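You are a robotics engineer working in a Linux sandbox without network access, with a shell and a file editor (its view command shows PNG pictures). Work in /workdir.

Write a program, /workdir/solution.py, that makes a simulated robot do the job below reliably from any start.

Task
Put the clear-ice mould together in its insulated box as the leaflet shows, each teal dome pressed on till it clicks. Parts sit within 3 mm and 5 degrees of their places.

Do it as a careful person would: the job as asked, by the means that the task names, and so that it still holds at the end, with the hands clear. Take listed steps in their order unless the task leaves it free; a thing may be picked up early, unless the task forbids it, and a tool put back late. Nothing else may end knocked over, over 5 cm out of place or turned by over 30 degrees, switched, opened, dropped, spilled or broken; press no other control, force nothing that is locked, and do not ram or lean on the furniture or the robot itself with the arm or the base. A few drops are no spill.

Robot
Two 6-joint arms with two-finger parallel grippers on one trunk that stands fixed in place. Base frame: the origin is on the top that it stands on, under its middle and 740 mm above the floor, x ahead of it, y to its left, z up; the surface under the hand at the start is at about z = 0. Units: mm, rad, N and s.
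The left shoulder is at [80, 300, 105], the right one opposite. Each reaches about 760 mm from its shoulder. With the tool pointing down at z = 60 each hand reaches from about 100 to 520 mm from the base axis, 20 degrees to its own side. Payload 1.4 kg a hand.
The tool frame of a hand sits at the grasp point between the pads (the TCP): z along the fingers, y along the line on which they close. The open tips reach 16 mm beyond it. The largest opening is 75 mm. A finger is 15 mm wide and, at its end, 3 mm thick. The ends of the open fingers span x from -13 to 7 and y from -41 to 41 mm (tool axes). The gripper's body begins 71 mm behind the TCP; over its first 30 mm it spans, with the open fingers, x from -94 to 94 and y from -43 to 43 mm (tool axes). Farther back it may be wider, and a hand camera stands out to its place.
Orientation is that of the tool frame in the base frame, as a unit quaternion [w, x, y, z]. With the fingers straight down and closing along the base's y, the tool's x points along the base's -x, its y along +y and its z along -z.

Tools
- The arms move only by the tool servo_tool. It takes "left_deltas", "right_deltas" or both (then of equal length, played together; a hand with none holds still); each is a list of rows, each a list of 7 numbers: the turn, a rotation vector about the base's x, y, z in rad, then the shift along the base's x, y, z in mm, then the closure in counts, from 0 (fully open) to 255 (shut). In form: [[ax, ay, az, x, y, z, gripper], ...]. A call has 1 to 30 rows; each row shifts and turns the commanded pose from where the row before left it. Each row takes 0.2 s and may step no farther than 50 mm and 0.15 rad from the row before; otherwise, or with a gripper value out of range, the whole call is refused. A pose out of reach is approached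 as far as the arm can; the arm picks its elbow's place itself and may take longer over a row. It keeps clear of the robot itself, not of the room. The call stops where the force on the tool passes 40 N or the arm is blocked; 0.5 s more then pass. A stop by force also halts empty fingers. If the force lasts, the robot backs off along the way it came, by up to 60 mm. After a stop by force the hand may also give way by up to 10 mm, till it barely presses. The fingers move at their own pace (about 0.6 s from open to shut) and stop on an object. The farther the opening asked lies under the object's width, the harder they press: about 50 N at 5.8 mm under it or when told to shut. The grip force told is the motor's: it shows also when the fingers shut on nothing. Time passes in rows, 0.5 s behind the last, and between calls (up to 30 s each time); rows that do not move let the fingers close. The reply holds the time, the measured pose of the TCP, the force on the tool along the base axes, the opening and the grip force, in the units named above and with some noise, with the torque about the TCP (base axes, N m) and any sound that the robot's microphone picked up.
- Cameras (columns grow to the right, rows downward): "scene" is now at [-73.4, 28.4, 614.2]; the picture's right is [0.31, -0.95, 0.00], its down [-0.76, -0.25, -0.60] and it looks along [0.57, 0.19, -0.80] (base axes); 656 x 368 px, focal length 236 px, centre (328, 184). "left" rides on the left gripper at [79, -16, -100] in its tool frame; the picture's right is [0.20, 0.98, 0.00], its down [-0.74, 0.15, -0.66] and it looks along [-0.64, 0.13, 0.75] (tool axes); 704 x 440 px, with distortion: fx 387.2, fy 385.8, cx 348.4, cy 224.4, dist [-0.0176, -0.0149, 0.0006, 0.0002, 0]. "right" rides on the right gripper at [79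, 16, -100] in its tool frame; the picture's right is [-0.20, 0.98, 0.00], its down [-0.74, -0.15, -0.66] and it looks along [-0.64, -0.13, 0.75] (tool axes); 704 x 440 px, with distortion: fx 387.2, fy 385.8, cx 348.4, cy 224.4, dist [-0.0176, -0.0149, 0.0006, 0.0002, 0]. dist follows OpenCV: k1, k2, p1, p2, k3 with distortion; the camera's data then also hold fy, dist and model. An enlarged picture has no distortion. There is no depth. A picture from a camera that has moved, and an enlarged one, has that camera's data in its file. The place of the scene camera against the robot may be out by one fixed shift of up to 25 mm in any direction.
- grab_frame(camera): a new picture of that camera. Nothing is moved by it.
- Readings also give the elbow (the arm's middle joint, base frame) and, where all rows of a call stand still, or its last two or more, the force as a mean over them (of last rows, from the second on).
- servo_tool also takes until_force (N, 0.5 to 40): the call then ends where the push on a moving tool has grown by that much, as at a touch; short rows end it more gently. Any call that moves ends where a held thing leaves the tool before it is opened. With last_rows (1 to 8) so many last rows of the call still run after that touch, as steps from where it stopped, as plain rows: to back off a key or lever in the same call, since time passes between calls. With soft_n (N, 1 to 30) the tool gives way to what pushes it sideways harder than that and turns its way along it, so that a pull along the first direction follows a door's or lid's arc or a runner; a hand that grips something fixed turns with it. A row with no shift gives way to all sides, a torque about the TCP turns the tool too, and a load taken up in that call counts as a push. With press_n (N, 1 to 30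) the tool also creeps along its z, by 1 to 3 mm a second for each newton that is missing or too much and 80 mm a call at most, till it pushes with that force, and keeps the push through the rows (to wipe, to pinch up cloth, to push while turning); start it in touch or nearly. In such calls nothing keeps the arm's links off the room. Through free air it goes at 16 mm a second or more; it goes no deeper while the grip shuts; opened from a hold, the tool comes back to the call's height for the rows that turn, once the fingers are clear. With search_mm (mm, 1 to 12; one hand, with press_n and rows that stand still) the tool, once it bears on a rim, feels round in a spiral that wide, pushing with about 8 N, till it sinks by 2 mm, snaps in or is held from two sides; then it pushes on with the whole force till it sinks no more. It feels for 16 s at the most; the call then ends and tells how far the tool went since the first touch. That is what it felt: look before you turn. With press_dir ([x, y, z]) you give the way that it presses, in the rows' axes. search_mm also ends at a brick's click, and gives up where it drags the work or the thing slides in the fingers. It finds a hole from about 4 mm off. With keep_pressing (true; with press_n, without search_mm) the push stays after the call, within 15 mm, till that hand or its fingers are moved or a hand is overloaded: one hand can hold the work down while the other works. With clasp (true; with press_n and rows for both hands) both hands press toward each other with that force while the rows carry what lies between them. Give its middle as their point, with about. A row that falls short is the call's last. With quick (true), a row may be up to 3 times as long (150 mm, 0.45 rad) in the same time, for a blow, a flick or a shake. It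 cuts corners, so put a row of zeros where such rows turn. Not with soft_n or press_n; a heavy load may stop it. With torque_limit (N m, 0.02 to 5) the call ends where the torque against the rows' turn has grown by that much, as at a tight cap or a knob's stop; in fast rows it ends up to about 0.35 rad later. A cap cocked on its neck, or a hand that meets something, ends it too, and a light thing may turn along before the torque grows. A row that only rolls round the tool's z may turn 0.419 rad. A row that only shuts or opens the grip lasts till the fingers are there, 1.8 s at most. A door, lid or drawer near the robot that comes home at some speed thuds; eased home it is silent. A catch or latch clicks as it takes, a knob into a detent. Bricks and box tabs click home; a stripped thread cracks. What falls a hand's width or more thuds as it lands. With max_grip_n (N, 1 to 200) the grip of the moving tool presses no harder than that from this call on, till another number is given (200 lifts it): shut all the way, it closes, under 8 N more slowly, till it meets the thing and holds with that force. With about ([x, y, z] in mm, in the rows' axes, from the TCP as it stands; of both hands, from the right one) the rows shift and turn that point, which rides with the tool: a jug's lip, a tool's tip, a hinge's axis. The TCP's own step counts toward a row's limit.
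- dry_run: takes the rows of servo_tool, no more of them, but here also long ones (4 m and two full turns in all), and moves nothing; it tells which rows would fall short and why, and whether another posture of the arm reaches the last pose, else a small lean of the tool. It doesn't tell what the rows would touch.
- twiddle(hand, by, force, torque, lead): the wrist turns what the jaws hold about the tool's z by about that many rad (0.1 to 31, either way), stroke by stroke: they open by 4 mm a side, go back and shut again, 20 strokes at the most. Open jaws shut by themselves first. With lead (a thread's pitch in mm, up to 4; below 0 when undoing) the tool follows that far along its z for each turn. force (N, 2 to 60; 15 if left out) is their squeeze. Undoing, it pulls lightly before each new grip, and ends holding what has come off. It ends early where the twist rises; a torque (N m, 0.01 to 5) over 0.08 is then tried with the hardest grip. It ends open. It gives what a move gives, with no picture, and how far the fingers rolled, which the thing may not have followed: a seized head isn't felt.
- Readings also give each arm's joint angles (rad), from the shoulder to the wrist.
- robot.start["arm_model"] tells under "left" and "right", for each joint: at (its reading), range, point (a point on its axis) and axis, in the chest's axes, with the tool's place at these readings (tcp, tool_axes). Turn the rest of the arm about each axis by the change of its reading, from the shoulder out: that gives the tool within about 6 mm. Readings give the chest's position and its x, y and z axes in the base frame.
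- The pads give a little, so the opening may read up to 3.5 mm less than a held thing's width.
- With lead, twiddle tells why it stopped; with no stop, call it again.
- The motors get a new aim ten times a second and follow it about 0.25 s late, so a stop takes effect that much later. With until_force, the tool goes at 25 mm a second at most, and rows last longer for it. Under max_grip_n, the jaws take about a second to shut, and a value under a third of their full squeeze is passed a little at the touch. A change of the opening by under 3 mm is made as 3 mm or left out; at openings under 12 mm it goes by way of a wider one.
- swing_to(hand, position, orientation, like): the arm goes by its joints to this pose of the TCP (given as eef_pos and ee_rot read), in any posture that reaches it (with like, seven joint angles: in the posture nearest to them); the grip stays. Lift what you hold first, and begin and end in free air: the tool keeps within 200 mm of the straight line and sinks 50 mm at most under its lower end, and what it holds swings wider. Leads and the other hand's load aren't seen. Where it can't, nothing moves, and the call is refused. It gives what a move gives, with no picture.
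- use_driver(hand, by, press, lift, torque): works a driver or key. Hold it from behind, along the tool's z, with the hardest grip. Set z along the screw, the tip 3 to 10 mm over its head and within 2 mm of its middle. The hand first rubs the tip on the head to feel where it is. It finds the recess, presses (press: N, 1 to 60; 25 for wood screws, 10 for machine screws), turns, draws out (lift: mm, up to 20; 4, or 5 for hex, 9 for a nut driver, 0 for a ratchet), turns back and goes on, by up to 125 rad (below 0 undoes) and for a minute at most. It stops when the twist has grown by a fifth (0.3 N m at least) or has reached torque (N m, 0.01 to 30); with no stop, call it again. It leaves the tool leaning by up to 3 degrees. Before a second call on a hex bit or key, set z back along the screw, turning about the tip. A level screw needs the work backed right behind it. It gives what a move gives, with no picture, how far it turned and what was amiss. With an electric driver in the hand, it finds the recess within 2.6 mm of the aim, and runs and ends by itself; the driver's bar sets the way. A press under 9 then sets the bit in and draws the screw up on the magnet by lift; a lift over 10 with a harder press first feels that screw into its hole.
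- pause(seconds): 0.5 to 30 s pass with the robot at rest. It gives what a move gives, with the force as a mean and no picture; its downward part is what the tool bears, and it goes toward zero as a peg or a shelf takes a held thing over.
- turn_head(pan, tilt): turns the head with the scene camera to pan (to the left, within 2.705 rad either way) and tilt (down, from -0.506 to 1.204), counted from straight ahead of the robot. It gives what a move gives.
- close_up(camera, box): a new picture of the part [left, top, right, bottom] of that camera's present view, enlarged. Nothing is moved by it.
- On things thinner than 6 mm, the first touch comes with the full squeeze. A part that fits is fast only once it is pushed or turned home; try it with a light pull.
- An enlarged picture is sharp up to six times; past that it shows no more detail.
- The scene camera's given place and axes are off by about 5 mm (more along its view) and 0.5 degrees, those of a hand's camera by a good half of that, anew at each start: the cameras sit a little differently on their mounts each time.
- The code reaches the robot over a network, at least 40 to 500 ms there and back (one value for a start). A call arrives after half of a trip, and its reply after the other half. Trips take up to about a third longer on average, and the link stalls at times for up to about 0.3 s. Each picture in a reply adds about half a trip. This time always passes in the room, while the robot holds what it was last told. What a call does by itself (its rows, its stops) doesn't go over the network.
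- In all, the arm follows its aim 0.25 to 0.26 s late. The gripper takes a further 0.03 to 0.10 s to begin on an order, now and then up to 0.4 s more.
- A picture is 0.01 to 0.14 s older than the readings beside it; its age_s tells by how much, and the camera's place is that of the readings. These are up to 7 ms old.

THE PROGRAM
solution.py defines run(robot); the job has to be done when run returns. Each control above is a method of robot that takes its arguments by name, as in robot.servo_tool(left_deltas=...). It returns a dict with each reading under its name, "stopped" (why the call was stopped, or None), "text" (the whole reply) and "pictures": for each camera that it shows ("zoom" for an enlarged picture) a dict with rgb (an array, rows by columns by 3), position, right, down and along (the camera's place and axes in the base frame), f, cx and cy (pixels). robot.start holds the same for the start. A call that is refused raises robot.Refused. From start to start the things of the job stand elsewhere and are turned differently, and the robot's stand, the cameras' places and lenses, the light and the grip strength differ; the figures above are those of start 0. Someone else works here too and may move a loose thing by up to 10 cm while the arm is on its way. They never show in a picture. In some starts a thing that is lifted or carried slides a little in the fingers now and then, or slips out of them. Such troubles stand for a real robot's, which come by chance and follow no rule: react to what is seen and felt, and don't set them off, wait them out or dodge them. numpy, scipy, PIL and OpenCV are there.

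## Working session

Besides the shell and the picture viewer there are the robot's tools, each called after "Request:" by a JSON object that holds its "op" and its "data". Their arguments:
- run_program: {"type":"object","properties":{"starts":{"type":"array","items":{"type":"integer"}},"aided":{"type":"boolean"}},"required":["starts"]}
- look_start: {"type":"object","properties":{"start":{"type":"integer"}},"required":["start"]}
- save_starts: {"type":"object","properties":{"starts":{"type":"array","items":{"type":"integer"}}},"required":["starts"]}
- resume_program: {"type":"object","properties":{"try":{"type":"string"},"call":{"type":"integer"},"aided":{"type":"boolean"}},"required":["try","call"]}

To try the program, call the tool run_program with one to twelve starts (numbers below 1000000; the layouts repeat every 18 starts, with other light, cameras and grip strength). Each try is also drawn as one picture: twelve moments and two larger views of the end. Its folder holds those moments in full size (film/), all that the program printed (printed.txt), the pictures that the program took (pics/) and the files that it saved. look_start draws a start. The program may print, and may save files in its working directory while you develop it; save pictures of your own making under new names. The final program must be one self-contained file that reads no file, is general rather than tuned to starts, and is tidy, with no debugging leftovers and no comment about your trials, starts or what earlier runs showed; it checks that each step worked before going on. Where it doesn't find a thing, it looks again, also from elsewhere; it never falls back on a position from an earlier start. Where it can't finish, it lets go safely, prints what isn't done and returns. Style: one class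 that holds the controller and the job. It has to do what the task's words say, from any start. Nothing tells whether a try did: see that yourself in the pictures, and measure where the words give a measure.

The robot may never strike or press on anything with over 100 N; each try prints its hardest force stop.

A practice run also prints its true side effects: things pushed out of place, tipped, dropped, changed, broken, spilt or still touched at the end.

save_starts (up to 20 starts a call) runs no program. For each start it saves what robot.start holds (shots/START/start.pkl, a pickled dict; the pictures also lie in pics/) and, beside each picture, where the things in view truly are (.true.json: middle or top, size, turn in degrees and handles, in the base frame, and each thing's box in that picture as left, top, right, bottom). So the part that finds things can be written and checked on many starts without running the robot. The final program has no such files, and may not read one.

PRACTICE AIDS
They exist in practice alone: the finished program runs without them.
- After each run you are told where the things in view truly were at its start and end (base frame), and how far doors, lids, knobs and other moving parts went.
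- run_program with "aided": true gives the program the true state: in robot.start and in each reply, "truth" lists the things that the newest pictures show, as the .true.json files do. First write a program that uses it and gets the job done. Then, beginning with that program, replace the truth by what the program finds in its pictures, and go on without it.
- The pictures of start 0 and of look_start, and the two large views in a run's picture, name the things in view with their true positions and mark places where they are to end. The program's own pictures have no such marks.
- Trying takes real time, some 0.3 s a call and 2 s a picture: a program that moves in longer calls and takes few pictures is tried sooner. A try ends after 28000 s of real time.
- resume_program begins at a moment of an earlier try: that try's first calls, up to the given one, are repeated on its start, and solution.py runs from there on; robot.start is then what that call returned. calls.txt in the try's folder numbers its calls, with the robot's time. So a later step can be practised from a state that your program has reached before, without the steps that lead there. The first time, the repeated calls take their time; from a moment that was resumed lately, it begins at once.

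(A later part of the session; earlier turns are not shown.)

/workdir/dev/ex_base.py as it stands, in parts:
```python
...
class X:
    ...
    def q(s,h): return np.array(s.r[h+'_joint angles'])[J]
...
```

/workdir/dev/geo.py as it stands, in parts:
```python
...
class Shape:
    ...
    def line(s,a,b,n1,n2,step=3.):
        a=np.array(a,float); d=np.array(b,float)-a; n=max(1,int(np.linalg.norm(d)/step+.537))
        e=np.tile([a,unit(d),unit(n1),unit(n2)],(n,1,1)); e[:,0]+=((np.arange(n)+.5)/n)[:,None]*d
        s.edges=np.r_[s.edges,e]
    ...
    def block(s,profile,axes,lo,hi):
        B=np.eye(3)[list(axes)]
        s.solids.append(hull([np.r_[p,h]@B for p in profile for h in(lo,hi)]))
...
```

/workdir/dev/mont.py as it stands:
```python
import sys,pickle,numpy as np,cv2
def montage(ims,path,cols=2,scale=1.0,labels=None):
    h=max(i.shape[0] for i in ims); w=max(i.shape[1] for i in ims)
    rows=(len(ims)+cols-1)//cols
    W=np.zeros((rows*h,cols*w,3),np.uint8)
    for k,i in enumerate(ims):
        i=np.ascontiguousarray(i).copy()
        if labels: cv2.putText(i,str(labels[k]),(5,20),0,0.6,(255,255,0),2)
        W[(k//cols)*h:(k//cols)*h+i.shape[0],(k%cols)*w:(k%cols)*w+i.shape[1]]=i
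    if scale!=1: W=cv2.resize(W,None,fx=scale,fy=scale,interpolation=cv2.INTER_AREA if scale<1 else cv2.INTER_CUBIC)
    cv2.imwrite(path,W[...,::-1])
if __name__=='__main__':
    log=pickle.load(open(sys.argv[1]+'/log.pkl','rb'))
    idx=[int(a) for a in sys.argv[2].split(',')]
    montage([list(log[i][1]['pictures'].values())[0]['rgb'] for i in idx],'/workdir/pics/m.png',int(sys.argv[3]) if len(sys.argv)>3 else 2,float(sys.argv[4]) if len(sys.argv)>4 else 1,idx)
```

View /workdir/pics/m.png

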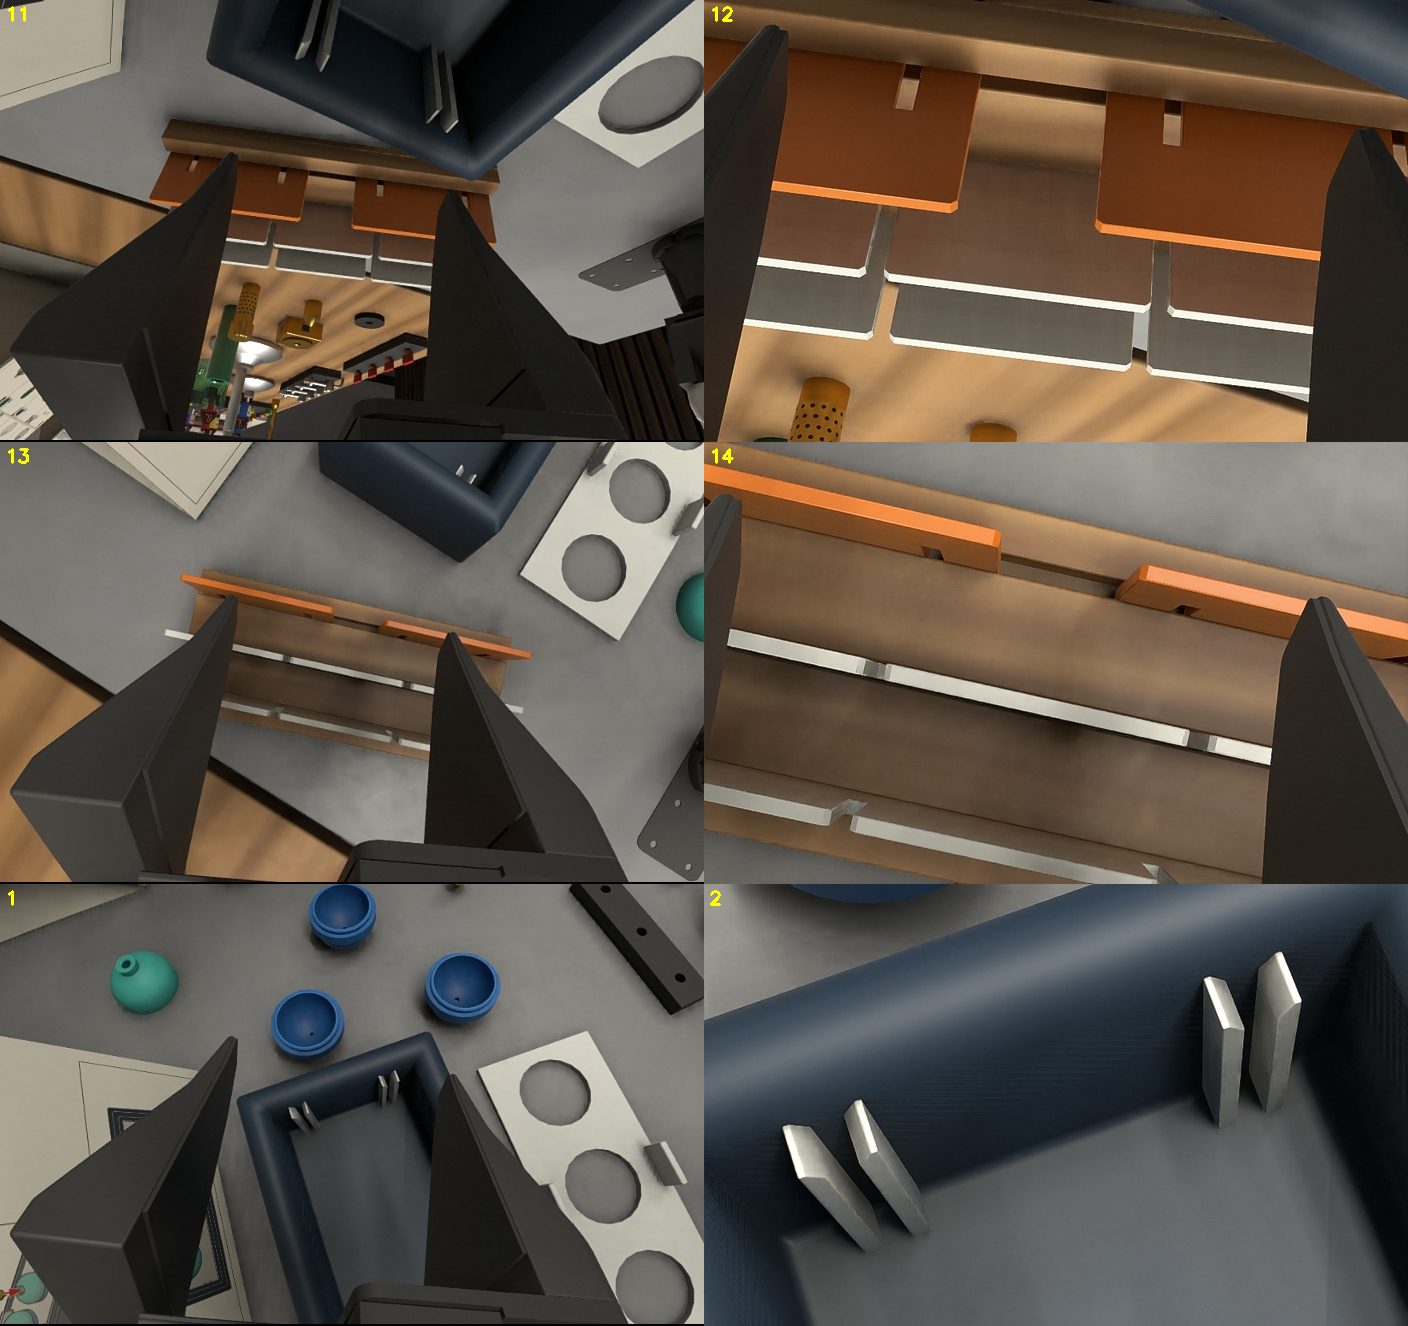

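```bash
cd /workdir/dev; cat g2.py g4.py g5.py; ls ../runs/007_start9/pics | head -8; cat ../runs/007_start9/calls.txt | head -8 | cut -c1-250; df -h /workdir | tail -1; python3 - <<'E'
import pickle,numpy as np
np.set_printoptions(precision=3,suppress=True,linewidth=200)
for k in (0,1,5,12):
    s=pickle.load(open(f'../shots/{k}/start.pkl','rb'))
    print(k,s['chest position'],np.array(s['chest axes']).ravel(),s['head pan, tilt'],s['pictures']['scene']['position'],s['pictures']['scene']['f'],s['left_joint angles'])
print(s.keys()); print(s['arm_model']['left'])
E
```

```text
from shapes import *
from dbg import *
import pickle,time
from mont import montage
np.set_printoptions(precision=2,suppress=True,linewidth=160)
L=pickle.load(open('../runs/006_start9/log.pkl','rb'))
deck=deck_shape(); box,guides=box_shape()
TD=pose(rot([0,0,-np.pi/2]),[250,150,0]); TB=pose(rot([0,0,-np.pi/2]),[410,150,0])
ims=[];res={}
for i,(tag,r) in enumerate(L):
    if tag not in('cal','play'): continue
    h=list(r['pictures'])[0]; p=Picture(r['pictures'][h]); W=inv(p.told); m=dev_mask(h); t0=time.time()
    R=best_shift([Trace(p,deck,W@TD,moved_solids(W@TB,box.solids),m),Trace(p,box,W@TB,(),m),Trace(p,guides,W@TB,(),m)],40,np.radians([-4,-2,0,2,4]))
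    W=pose(R)@W
    def model(x):
        V=twist(x)@W; return [V@TD,V@TB,V@TB]
    x,H,tr=solve([(p,deck,lambda T:moved_solids(T[1],box.solids),m),(p,box,(),m),(p,guides,(),m)],model,spread(.05,.05,.05,10,10,10),reaches=(12,8,4,2.5))
    res[i]=twist(x)@W
    if i in(1,5,7,15,19,53): ims.append(draw(tr))
pickle.dump(res,open('g2.pkl','wb'))
exec(open('g3.py').read().split('out=bundle')[0])
cams,par=pickle.load(open('g3.pkl','rb'))
for i in(2,4,6,8,10): obs.append((Picture(L[i][1]['pictures']['zoom']),i-1,None))
par.update(top=69.5,slope=7,tip=1,wall=17,depth=8,h=76.5,c=5,cz=4)
out=bundle(obs,cams,build,par,'dx dy da dw pitch r l w h c cz wall row gap rib depth top tip slope'.split(),iters=(8,8,6,6,5,4,4,3,3,2.5,2.5,2.5))
pickle.dump((cams,par),open('g4.pkl','wb'))
montage([draw(out[i]) for i in(2,-5,-4,-3)],'../pics/m.png',2,1)
from shapes import *
from bundle import *
import pickle,inspect
from mont import montage
L=pickle.load(open('../runs/003_start9/log.pkl','rb')); L7=pickle.load(open('../runs/007_start9/log.pkl','rb'))
ims=[]
for fn,P,idx,free in((vent_shape,[238,-148,0],[L[9],L[11]],'inner z0 stem'),(cup_shape,[288,-33,0],[L[13],L[15],L[17],L7[2]],'foot r1 r2 neck z0 z1 lip inner'),(dome_shape,[250,-238,0],[L[19],L[21]],'a1 a2 a3 a4 z1 neck bore')):
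    par={k:float(v.default) for k,v in inspect.signature(fn).parameters.items()}; cams={}; obs=[]
    for i,(t,r) in enumerate(idx):
        p=Picture(r['pictures']['zoom']); W=inv(p.told); sh=fn(**par); T=pose(None,P)
        if fn is cup_shape and i==0: print(apply(W,P))
        hsv=p.channel(sh.channel)>15; n,l,st,c=cv2.connectedComponentsWithStats(hsv.astype(np.uint8)); j=1+np.argmax(st[1:,4])
        a=unit(apply(W,np.add(P,[0,0,16]))); W=pose(rot(np.cross(a,p.rays(c[j])[0])))@W
        W=pose(best_shift([Trace(p,sh,W@T)],30))@W
        x,H,tr=solve([(p,sh,())],lambda x:[W@T@twist(x)],spread(.03,.03,.001,10,10,10),reaches=(10,8,6,4))
        cams[i]=W@T@twist(x)@inv(T); obs.append((p,i,None))
    out=bundle(obs,cams,lambda p:[(fn(**p),pose(None,P))],par,free.split(),iters=(10,8,8,6,5,4,4,3,3,2.5),campri=(.02,5))
    ims+=[draw(o) for o in out]
montage(ims,'../pics/m.png',3,.75)
000_left.json
000_left.png
000_right.json
000_right.png
000_scene.json
000_scene.png
013_right.json
013_right.png
1 1.0 s swing_to
2 2.0 s servo_tool
3 3.0 s swing_to
4 3.7 s servo_tool
5 4.6 s swing_to
6 5.4 s servo_tool
7 6.2 s swing_to
8 6.9 s servo_tool
/dev/vda        252G  1.6G   80G   2% /
0 [-0.0, 0.1, 104.9] [1. 0. 0. 0. 1. 0. 0. 0. 1.] [0.318, 0.927] [-73.4  28.4 614.2] 236.2 [0.009, 0.44, 0.0, 1.33, 1.381, 1.559, 0.014]
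1 [0.0, -0.0, 104.9] [1. 0. 0. 0. 1. 0. 0. 0. 1.] [0.065, 1.065] [-80.8   5.1 602.5] 261.8 [0.009, 0.44, 0.0, 1.33, 1.384, 1.56, 0.014]
5 [-0.0, -0.1, 104.9] [1. 0. 0. 0. 1. 0. 0. 0. 1.] [0.112, 1.04] [-78.9   9.1 604.4] 239.2 [0.009, 0.438, 0.0, 1.332, 1.384, 1.559, 0.014]
12 [0.1, 0.1, 105.0] [1. 0. 0. 0. 1. 0. 0. 0. 1.] [0.656, 0.979] [-91.2  53.  609.5] 293.9 [0.009, 0.44, 0.0, 1.332, 1.382, 1.559, 0.016]
dict_keys(['stopped', 'text', 'time_s', 'left_eef_pos', 'left_ee_rot', 'left_contact_force', 'left_torque', 'left_finger_gap', 'left_grasp_force', 'left_joint angles', 'left_elbow', 'right_eef_pos', 'right_ee_rot', 'right_contact_force', 'right_torque', 'right_finger_gap', 'right_grasp_force', 'right_joint angles', 'right_elbow', 'chest position', 'chest axes', 'head pan, tilt', 'pictures', 'arm_model'])
{'at': [0.0089, 0.43965, 0.0, 1.33204, 1.38195, 1.55858, 0.01536], 'range': [[-2.58309, 3.01942], [-1.53589, 2.05949], [0.0, 0.0], [0.03491, 3.05433], [-1.53589, 1.53589], [0.03491, 3.10669], [-2.05949, 2.05949]], 'point': [[60.0, 300.0, -40.9], [80.0, 299.8, 0.0], [80.0, 299.8, 0.0], [192.4, 298.8, 238.9], [444.4, 296.5, 248.8], [483.0, 296.2, 174.4], [443.1, 296.1, 139.6]], 'axis': [[0.0, 0.0, -1.0], [0.0089, 1.0, 0.0], [0.0, 0.0, 0.0], [0.0089, 1.0, 0.0], [0.0089, 1.0, 0.0], [0.9999, -0.0089, -0.0121], [0.0122, 0.0121, 0.9999]], 'slides': [False, False, False, False, False, False, False], 'tcp': [397.5, 294.3, 9.1], 'tool_axes': [[-0.9999, -0.0063, 0.0123], [-0.0065, 0.9999, -0.012], [-0.0122, -0.0121, -0.9999]]}
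```

```bash
mkdir -p /workdir/src; cd /workdir/src; cat > a_kin.py <<'E'
"""Puts the clear-ice mould together: long baffles, short baffles, deck, cups, domes and vents.

Every part is found in the pictures, and its edges are fitted to a model of its shape. One Kalman filter holds
the places of the parts together with the errors of the arms and the cameras. Units: mm, rad and N.
"""
from types import SimpleNamespace as Record

import cv2
import numpy as np
from scipy.spatial import ConvexHull
from scipy.spatial.transform import Rotation

X, Y, Z = np.eye(3)


# ---------------------------------------------------------------- poses

def rot(vector):
    vector = np.asarray(vector, float)
    return Rotation.from_rotvec(vector.reshape(-1, 3)).as_matrix().reshape(vector.shape + (3,))


def spin(axis, angle):
    return rot(np.multiply.outer(angle, axis))


def rotvec(R):
    return Rotation.from_matrix(R[..., :3, :3].reshape(-1, 3, 3)).as_rotvec().reshape(R.shape[:-2] + (3,))


def pose(R=np.eye(3), p=(0, 0, 0)):
    T = np.zeros(np.broadcast_shapes(np.shape(R)[:-2], np.shape(p)[:-1]) + (4, 4))
    T[..., :3, :3], T[..., :3, 3], T[..., 3, 3] = R, p, 1
    return T


def shift(p):
    return pose(p=p)


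def twist(x):
    return pose(rot(x[:3]), x[3:])


def inv(T):
    return np.linalg.inv(T)


def apply(T, points):
    return np.asarray(points, float) @ np.swapaxes(T[..., :3, :3], -1, -2) + (T[..., None, :3, 3] if T.ndim > 2 else T[:3, 3])


def adjoint(T):
    R = T[:3, :3]
    return np.block([[R, np.zeros((3, 3))], [np.cross(T[:3, 3], R.T).T, R]])


def norm(v):
    return np.linalg.norm(v, axis=-1)


def unit(v):
    return np.asarray(v, float) / np.maximum(norm(v), 1e-9)[..., None]


def ortho(M):
    u, _, vt = np.linalg.svd(M)
    return u @ vt


def heading(T):
    return np.arctan2(T[1, 0], T[0, 0])


def lean(T):
    return np.arccos(np.clip(T[2, 2], -1, 1))


# ---------------------------------------------------------------- the arms

DOWN = np.diag([-1., 1, -1])
SIDE = {'left': 1, 'right': -1}
JOINT_ZERO = np.array([0, 0, 1, 1, 1, 0]) * np.pi / 2
JOINT_SIGN = {'left': np.array([-1, 1, 1, 1, 1, 1]), 'right': np.array([1, 1, 1, 1, -1, -1])}
JOINT_AXES = np.array([Z, Y, Y, Y, X, Z])
LINKS = np.array([[20, 0, 105], [0, 0, 264], [245, 0, 60], [0, 0, -74], [0, 0, 0], [-44, 0, -166.3]])
STIFFNESS = np.array([80e3, 80e3, 80e3, 10e3, 10e3, 10e3])      # N mm / rad
FRICTION = np.array([.007, .010, .016, .015, .012, .010])       # rad that a joint trails its command


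def shoulder(hand):
    return np.array([60., 300 * SIDE[hand], 0])


def forward(hand, q):
    """The tool's pose, and a point on each joint's axis and that axis, for one posture or many."""
    R, p, points, axes = np.eye(3), shoulder(hand) + np.zeros(q.shape[:-1] + (1,)), [], []
    for j in range(6):
        R = R @ spin(JOINT_AXES[j], q[..., j])
        points.append(p)
        axes.append(R @ JOINT_AXES[j])
        p = p + R @ LINKS[j]
    return pose(R @ DOWN, p), np.stack(points, -2), np.stack(axes, -2)


def inverse(hand, T):
    """The joint angles for one tool pose or many; nan where it is out of reach."""
    R = T[..., :3, :3] @ DOWN
    wrist = T[..., :3, 3] - R @ LINKS[5] - shoulder(hand)
    pan = np.arctan2(wrist[..., 1], wrist[..., 0])
    M = spin(Z, -pan) @ R
    pitch = np.arctan2(M[..., 0, 2], M[..., 2, 2])
    out = norm(wrist[..., :2]) - LINKS[3, 2] * np.sin(pitch) - LINKS[0, 0]
    up = wrist[..., 2] - LINKS[3, 2] * np.cos(pitch) - LINKS[0, 2]
    upper, fore = norm(LINKS[1:3])
    with np.errstate(invalid='ignore'):
        bend = np.arccos((out ** 2 + up ** 2 - upper ** 2 - fore ** 2) / (2 * upper * fore))
    lift = np.arctan2(out, up) - np.arctan2(fore * np.sin(bend), upper + fore * np.cos(bend))
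    elbow = bend - np.arctan2(LINKS[2, 0], LINKS[2, 2])
    return np.stack([pan, lift, elbow, pitch - lift - elbow, -np.arcsin(np.clip(M[..., 1, 2], -1, 1)),
                     np.arctan2(M[..., 1, 0], M[..., 1, 1])], -1)


def joint_twists(points, axes):
    return np.r_[axes.T, np.cross(points, axes).T]


def tool_turn(azimuth, tilt):
    """Fingers down, then tilted to point toward the azimuth; they close along a level line."""
    return spin(Z, azimuth) @ spin(Y, -np.asarray(tilt)) @ DOWN


def gravity_sag(T, points, axes):
    """The shape of the bending of joints 2 to 5 under the arm's weight."""
    centres = np.array([(points[1] + points[2]) / 2, (points[2] + points[3]) / 2, points[4], T[:3, 3] - 110 * T[:3, 2]])
    weights = np.array([12, 10, 5, 9])
    return np.array([weights[j - 1:] @ np.cross(centres[j - 1:] - points[j], -Z) @ axes[j] / 1000 for j in range(1, 5)])
E
cd ../dev; cat > k4.py <<'E'
import sys; sys.path.insert(0,'../src')
from a_kin import *
import a_kin,pickle
from scipy.optimize import least_squares
np.set_printoptions(precision=3,suppress=True,linewidth=180)
D=[]
for r in('003','006','007'):
    for t,x in pickle.load(open(f'../runs/{r}_start9/log.pkl','rb')):
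        if 'read' in x and t!='z':
            for h in x['cmd']:
                if h in x['pictures']: D.append((h,x['read'],x['cmd'][h],x['pictures'][h]))
for c,x in pickle.load(open('../runs/007_start9/press.pkl','rb')): D.append(('left',x,c,None))
Q=lambda h,r:(np.array(r[h+'_joint angles'])[[0,1,3,4,5,6]]-JOINT_ZERO)*JOINT_SIGN[h]
def res(v):
    L=LINKS; L[0,0],L[0,2],L[1,2],L[2,0],L[2,2],L[3,2],L[5,0],L[5,2]=v
    return np.concatenate([forward(h,Q(h,r))[0][:3,3]-r[h+'_eef_pos'] for h,r,c,p in D])
v0=np.array([20,105,264,245,60,-74,-44,-166.3]); print(res(v0).reshape(-1,3).std(0),res(v0).reshape(-1,3).mean(0))
s=least_squares(lambda v:np.r_[res(v),.3*(v-v0)],v0); print(s.x,res(s.x).reshape(-1,3).std(0))
print(np.array([rotvec(forward(h,Q(h,r))[0][:3,:3]@Rotation.from_quat(np.roll(r[h+'_ee_rot'],-1)).as_matrix().T) for h,r,c,p in D]).std(0)*1e3)
print(max(np.abs(inverse(h,forward(h,Q(h,r))[0])-Q(h,r)).max() for h,r,c,p in D))
dq=[];tau=[]
for h,r,c,p in D:
    T,P,A=forward(h,Q(h,r)); F=np.array(r[h+'_contact_force']); M=np.array(r[h+'_torque'])*1e3
    tau.append(np.cross(A,T[:3,3]-P)@F+A@M); dq.append(inverse(h,c)-Q(h,r))
dq=np.array(dq);tau=np.array(tau)
for j in range(6):
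    a=np.polyfit(dq[:,j],tau[:,j],1); print(j,a,(tau[:,j]-np.polyval(a,dq[:,j])).std(),dq[:,j].mean(),dq[:,j].std())
print(dq[-13:]*1e3); print(tau[-13:]); print(D[-1][1]['text'])
E
python3 k4.py
```

```text
[0.225 0.175 0.225] [-0.016  0.025 -0.04 ]
[  19.998  104.983  263.981  245.035   59.933  -73.842  -43.987 -166.309] [0.222 0.176 0.225]
[0.994 1.167 1.103]
1.5543122344752192e-15
0 [11411.571    44.253] 223.45915929315254 -0.0007404534654351503 0.0032570760882702954
1 [-47716.169   -169.456] 722.2523568888159 0.001371590970205335 0.01579199531487146
2 [-55521.917    -14.995] 459.85212130728945 0.003943726309921735 0.016113672185758824
3 [-5058.851    -0.815] 229.452986389496 -0.003920327919261409 0.02510214276706474
4 [-1679.901    -2.933] 112.11361442000644 0.0008737122167234548 0.011991744915812383
5 [-2940.168     2.692] 51.55665899317504 0.00029724302909250584 0.008534054856015577
[[  -1.489    1.601   10.191    3.8     -1.796   -5.511]
 [   3.185  -18.137    8.046   -3.316    6.796    7.815]
 [  -1.489   -0.399    9.191    3.8     -1.796   -3.511]
 [   3.147    7.367  -13.422    0.938   20.673    9.104]
 [   0.117    5.224   -9.777    1.75   -10.387    9.58 ]
 [  -0.853    6.367    6.578    5.938   20.673   -6.896]
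 [   0.117    9.224   -6.777    4.75   -10.387    6.58 ]
 [   3.622   11.216   11.644  -18.499  -13.112    7.39 ]
 [   1.622   12.52    11.03   -18.19   -13.112    7.39 ]
 [   3.622   16.649   24.643  -37.932  -13.112    6.39 ]
 [   3.622   34.689   45.446  -78.774  -13.112    6.39 ]
 [   1.622   51.727   57.397 -110.764   -9.112    6.39 ]
 [  -1.378   74.848   74.45  -149.938   -4.112    4.39 ]]
[[ -126.113   -32.838  -186.473  -109.028  -150.319    54.921]
 [  -84.658    -4.027  -447.08   -408.458   -45.169     8.608]
 [   23.628   -19.341    88.067    28.187   -30.666    53.245]
 [  212.633   -93.315   269.616   282.413   -51.414   -66.465]
 [  -93.858   422.022   369.535    38.485   -19.62    -23.58 ]
 [  206.436  -334.077  -305.811    71.113   245.499   -57.039]
 [ -166.94    375.738   504.578   214.39    -46.059   -37.725]
 [  -90.523  -251.136  -409.613  -106.182   -72.25     12.615]
 [ -231.927  -349.965  -403.151   -39.919  -186.643    63.34 ]
 [  174.064 -1857.413 -1966.969   -31.269    63.259   -34.192]
 [  361.163 -3410.116 -3119.744   478.462    58.763    36.314]
 [  263.212 -4832.28  -4475.558   588.335   -88.962    68.81 ]
 [  225.819 -6601.793 -5931.853   999.006  -251.395    68.053]]
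time_s: 73.1
left_eef_pos: [299.3, 271.2, 17.5]
left_ee_rot: [0.239, 0.24, 0.939, -0.059]
left_contact_force: [-13.9, 3.2, 36.8]
left_mean force: [-13.89, 3.96, 36.74]
left_torque: [0.08, 0.28, -0.14]
left_finger_gap: 0.0
left_grasp_force: 42.4
left_joint angles: [0.049, -0.3, 0.0, 2.545, 0.44, 1.365, -0.405]
left_elbow: [2.1, 303.1, 356.9]
right_eef_pos: [252.6, -292.6, 159.5]
right_ee_rot: [-0.001, -0.006, 1.0, 0.003]
right_contact_force: [1.1, 0.2, 0.8]
right_mean force: [1.15, -0.02, 0.44]
right_torque: [0.02, 0.03, 0.02]
right_finger_gap: 74.8
right_grasp_force: 0.0
right_joint angles: [0.028, -0.126, 0.0, 1.806, 1.463, 1.566, 0.016]
right_elbow: [46.9, -300.0, 367.0]
left joints allow a turn about the tool's z of: [1.745, -2.618]
chest position: [0.3, -0.1, 105.0]
chest axes: [[1.0, 0.0, 0.0004], [0.0, 1.0, 0.0003], [-0.0004, -0.0003, 1.0]]
head pan, tilt: [0.138, 1.065]
```

```bash
cd /workdir; rm -f pics/m.png; python3 dev/mont.py runs/007_start9 14,16,18,20 2
```

```text
(no output)
```

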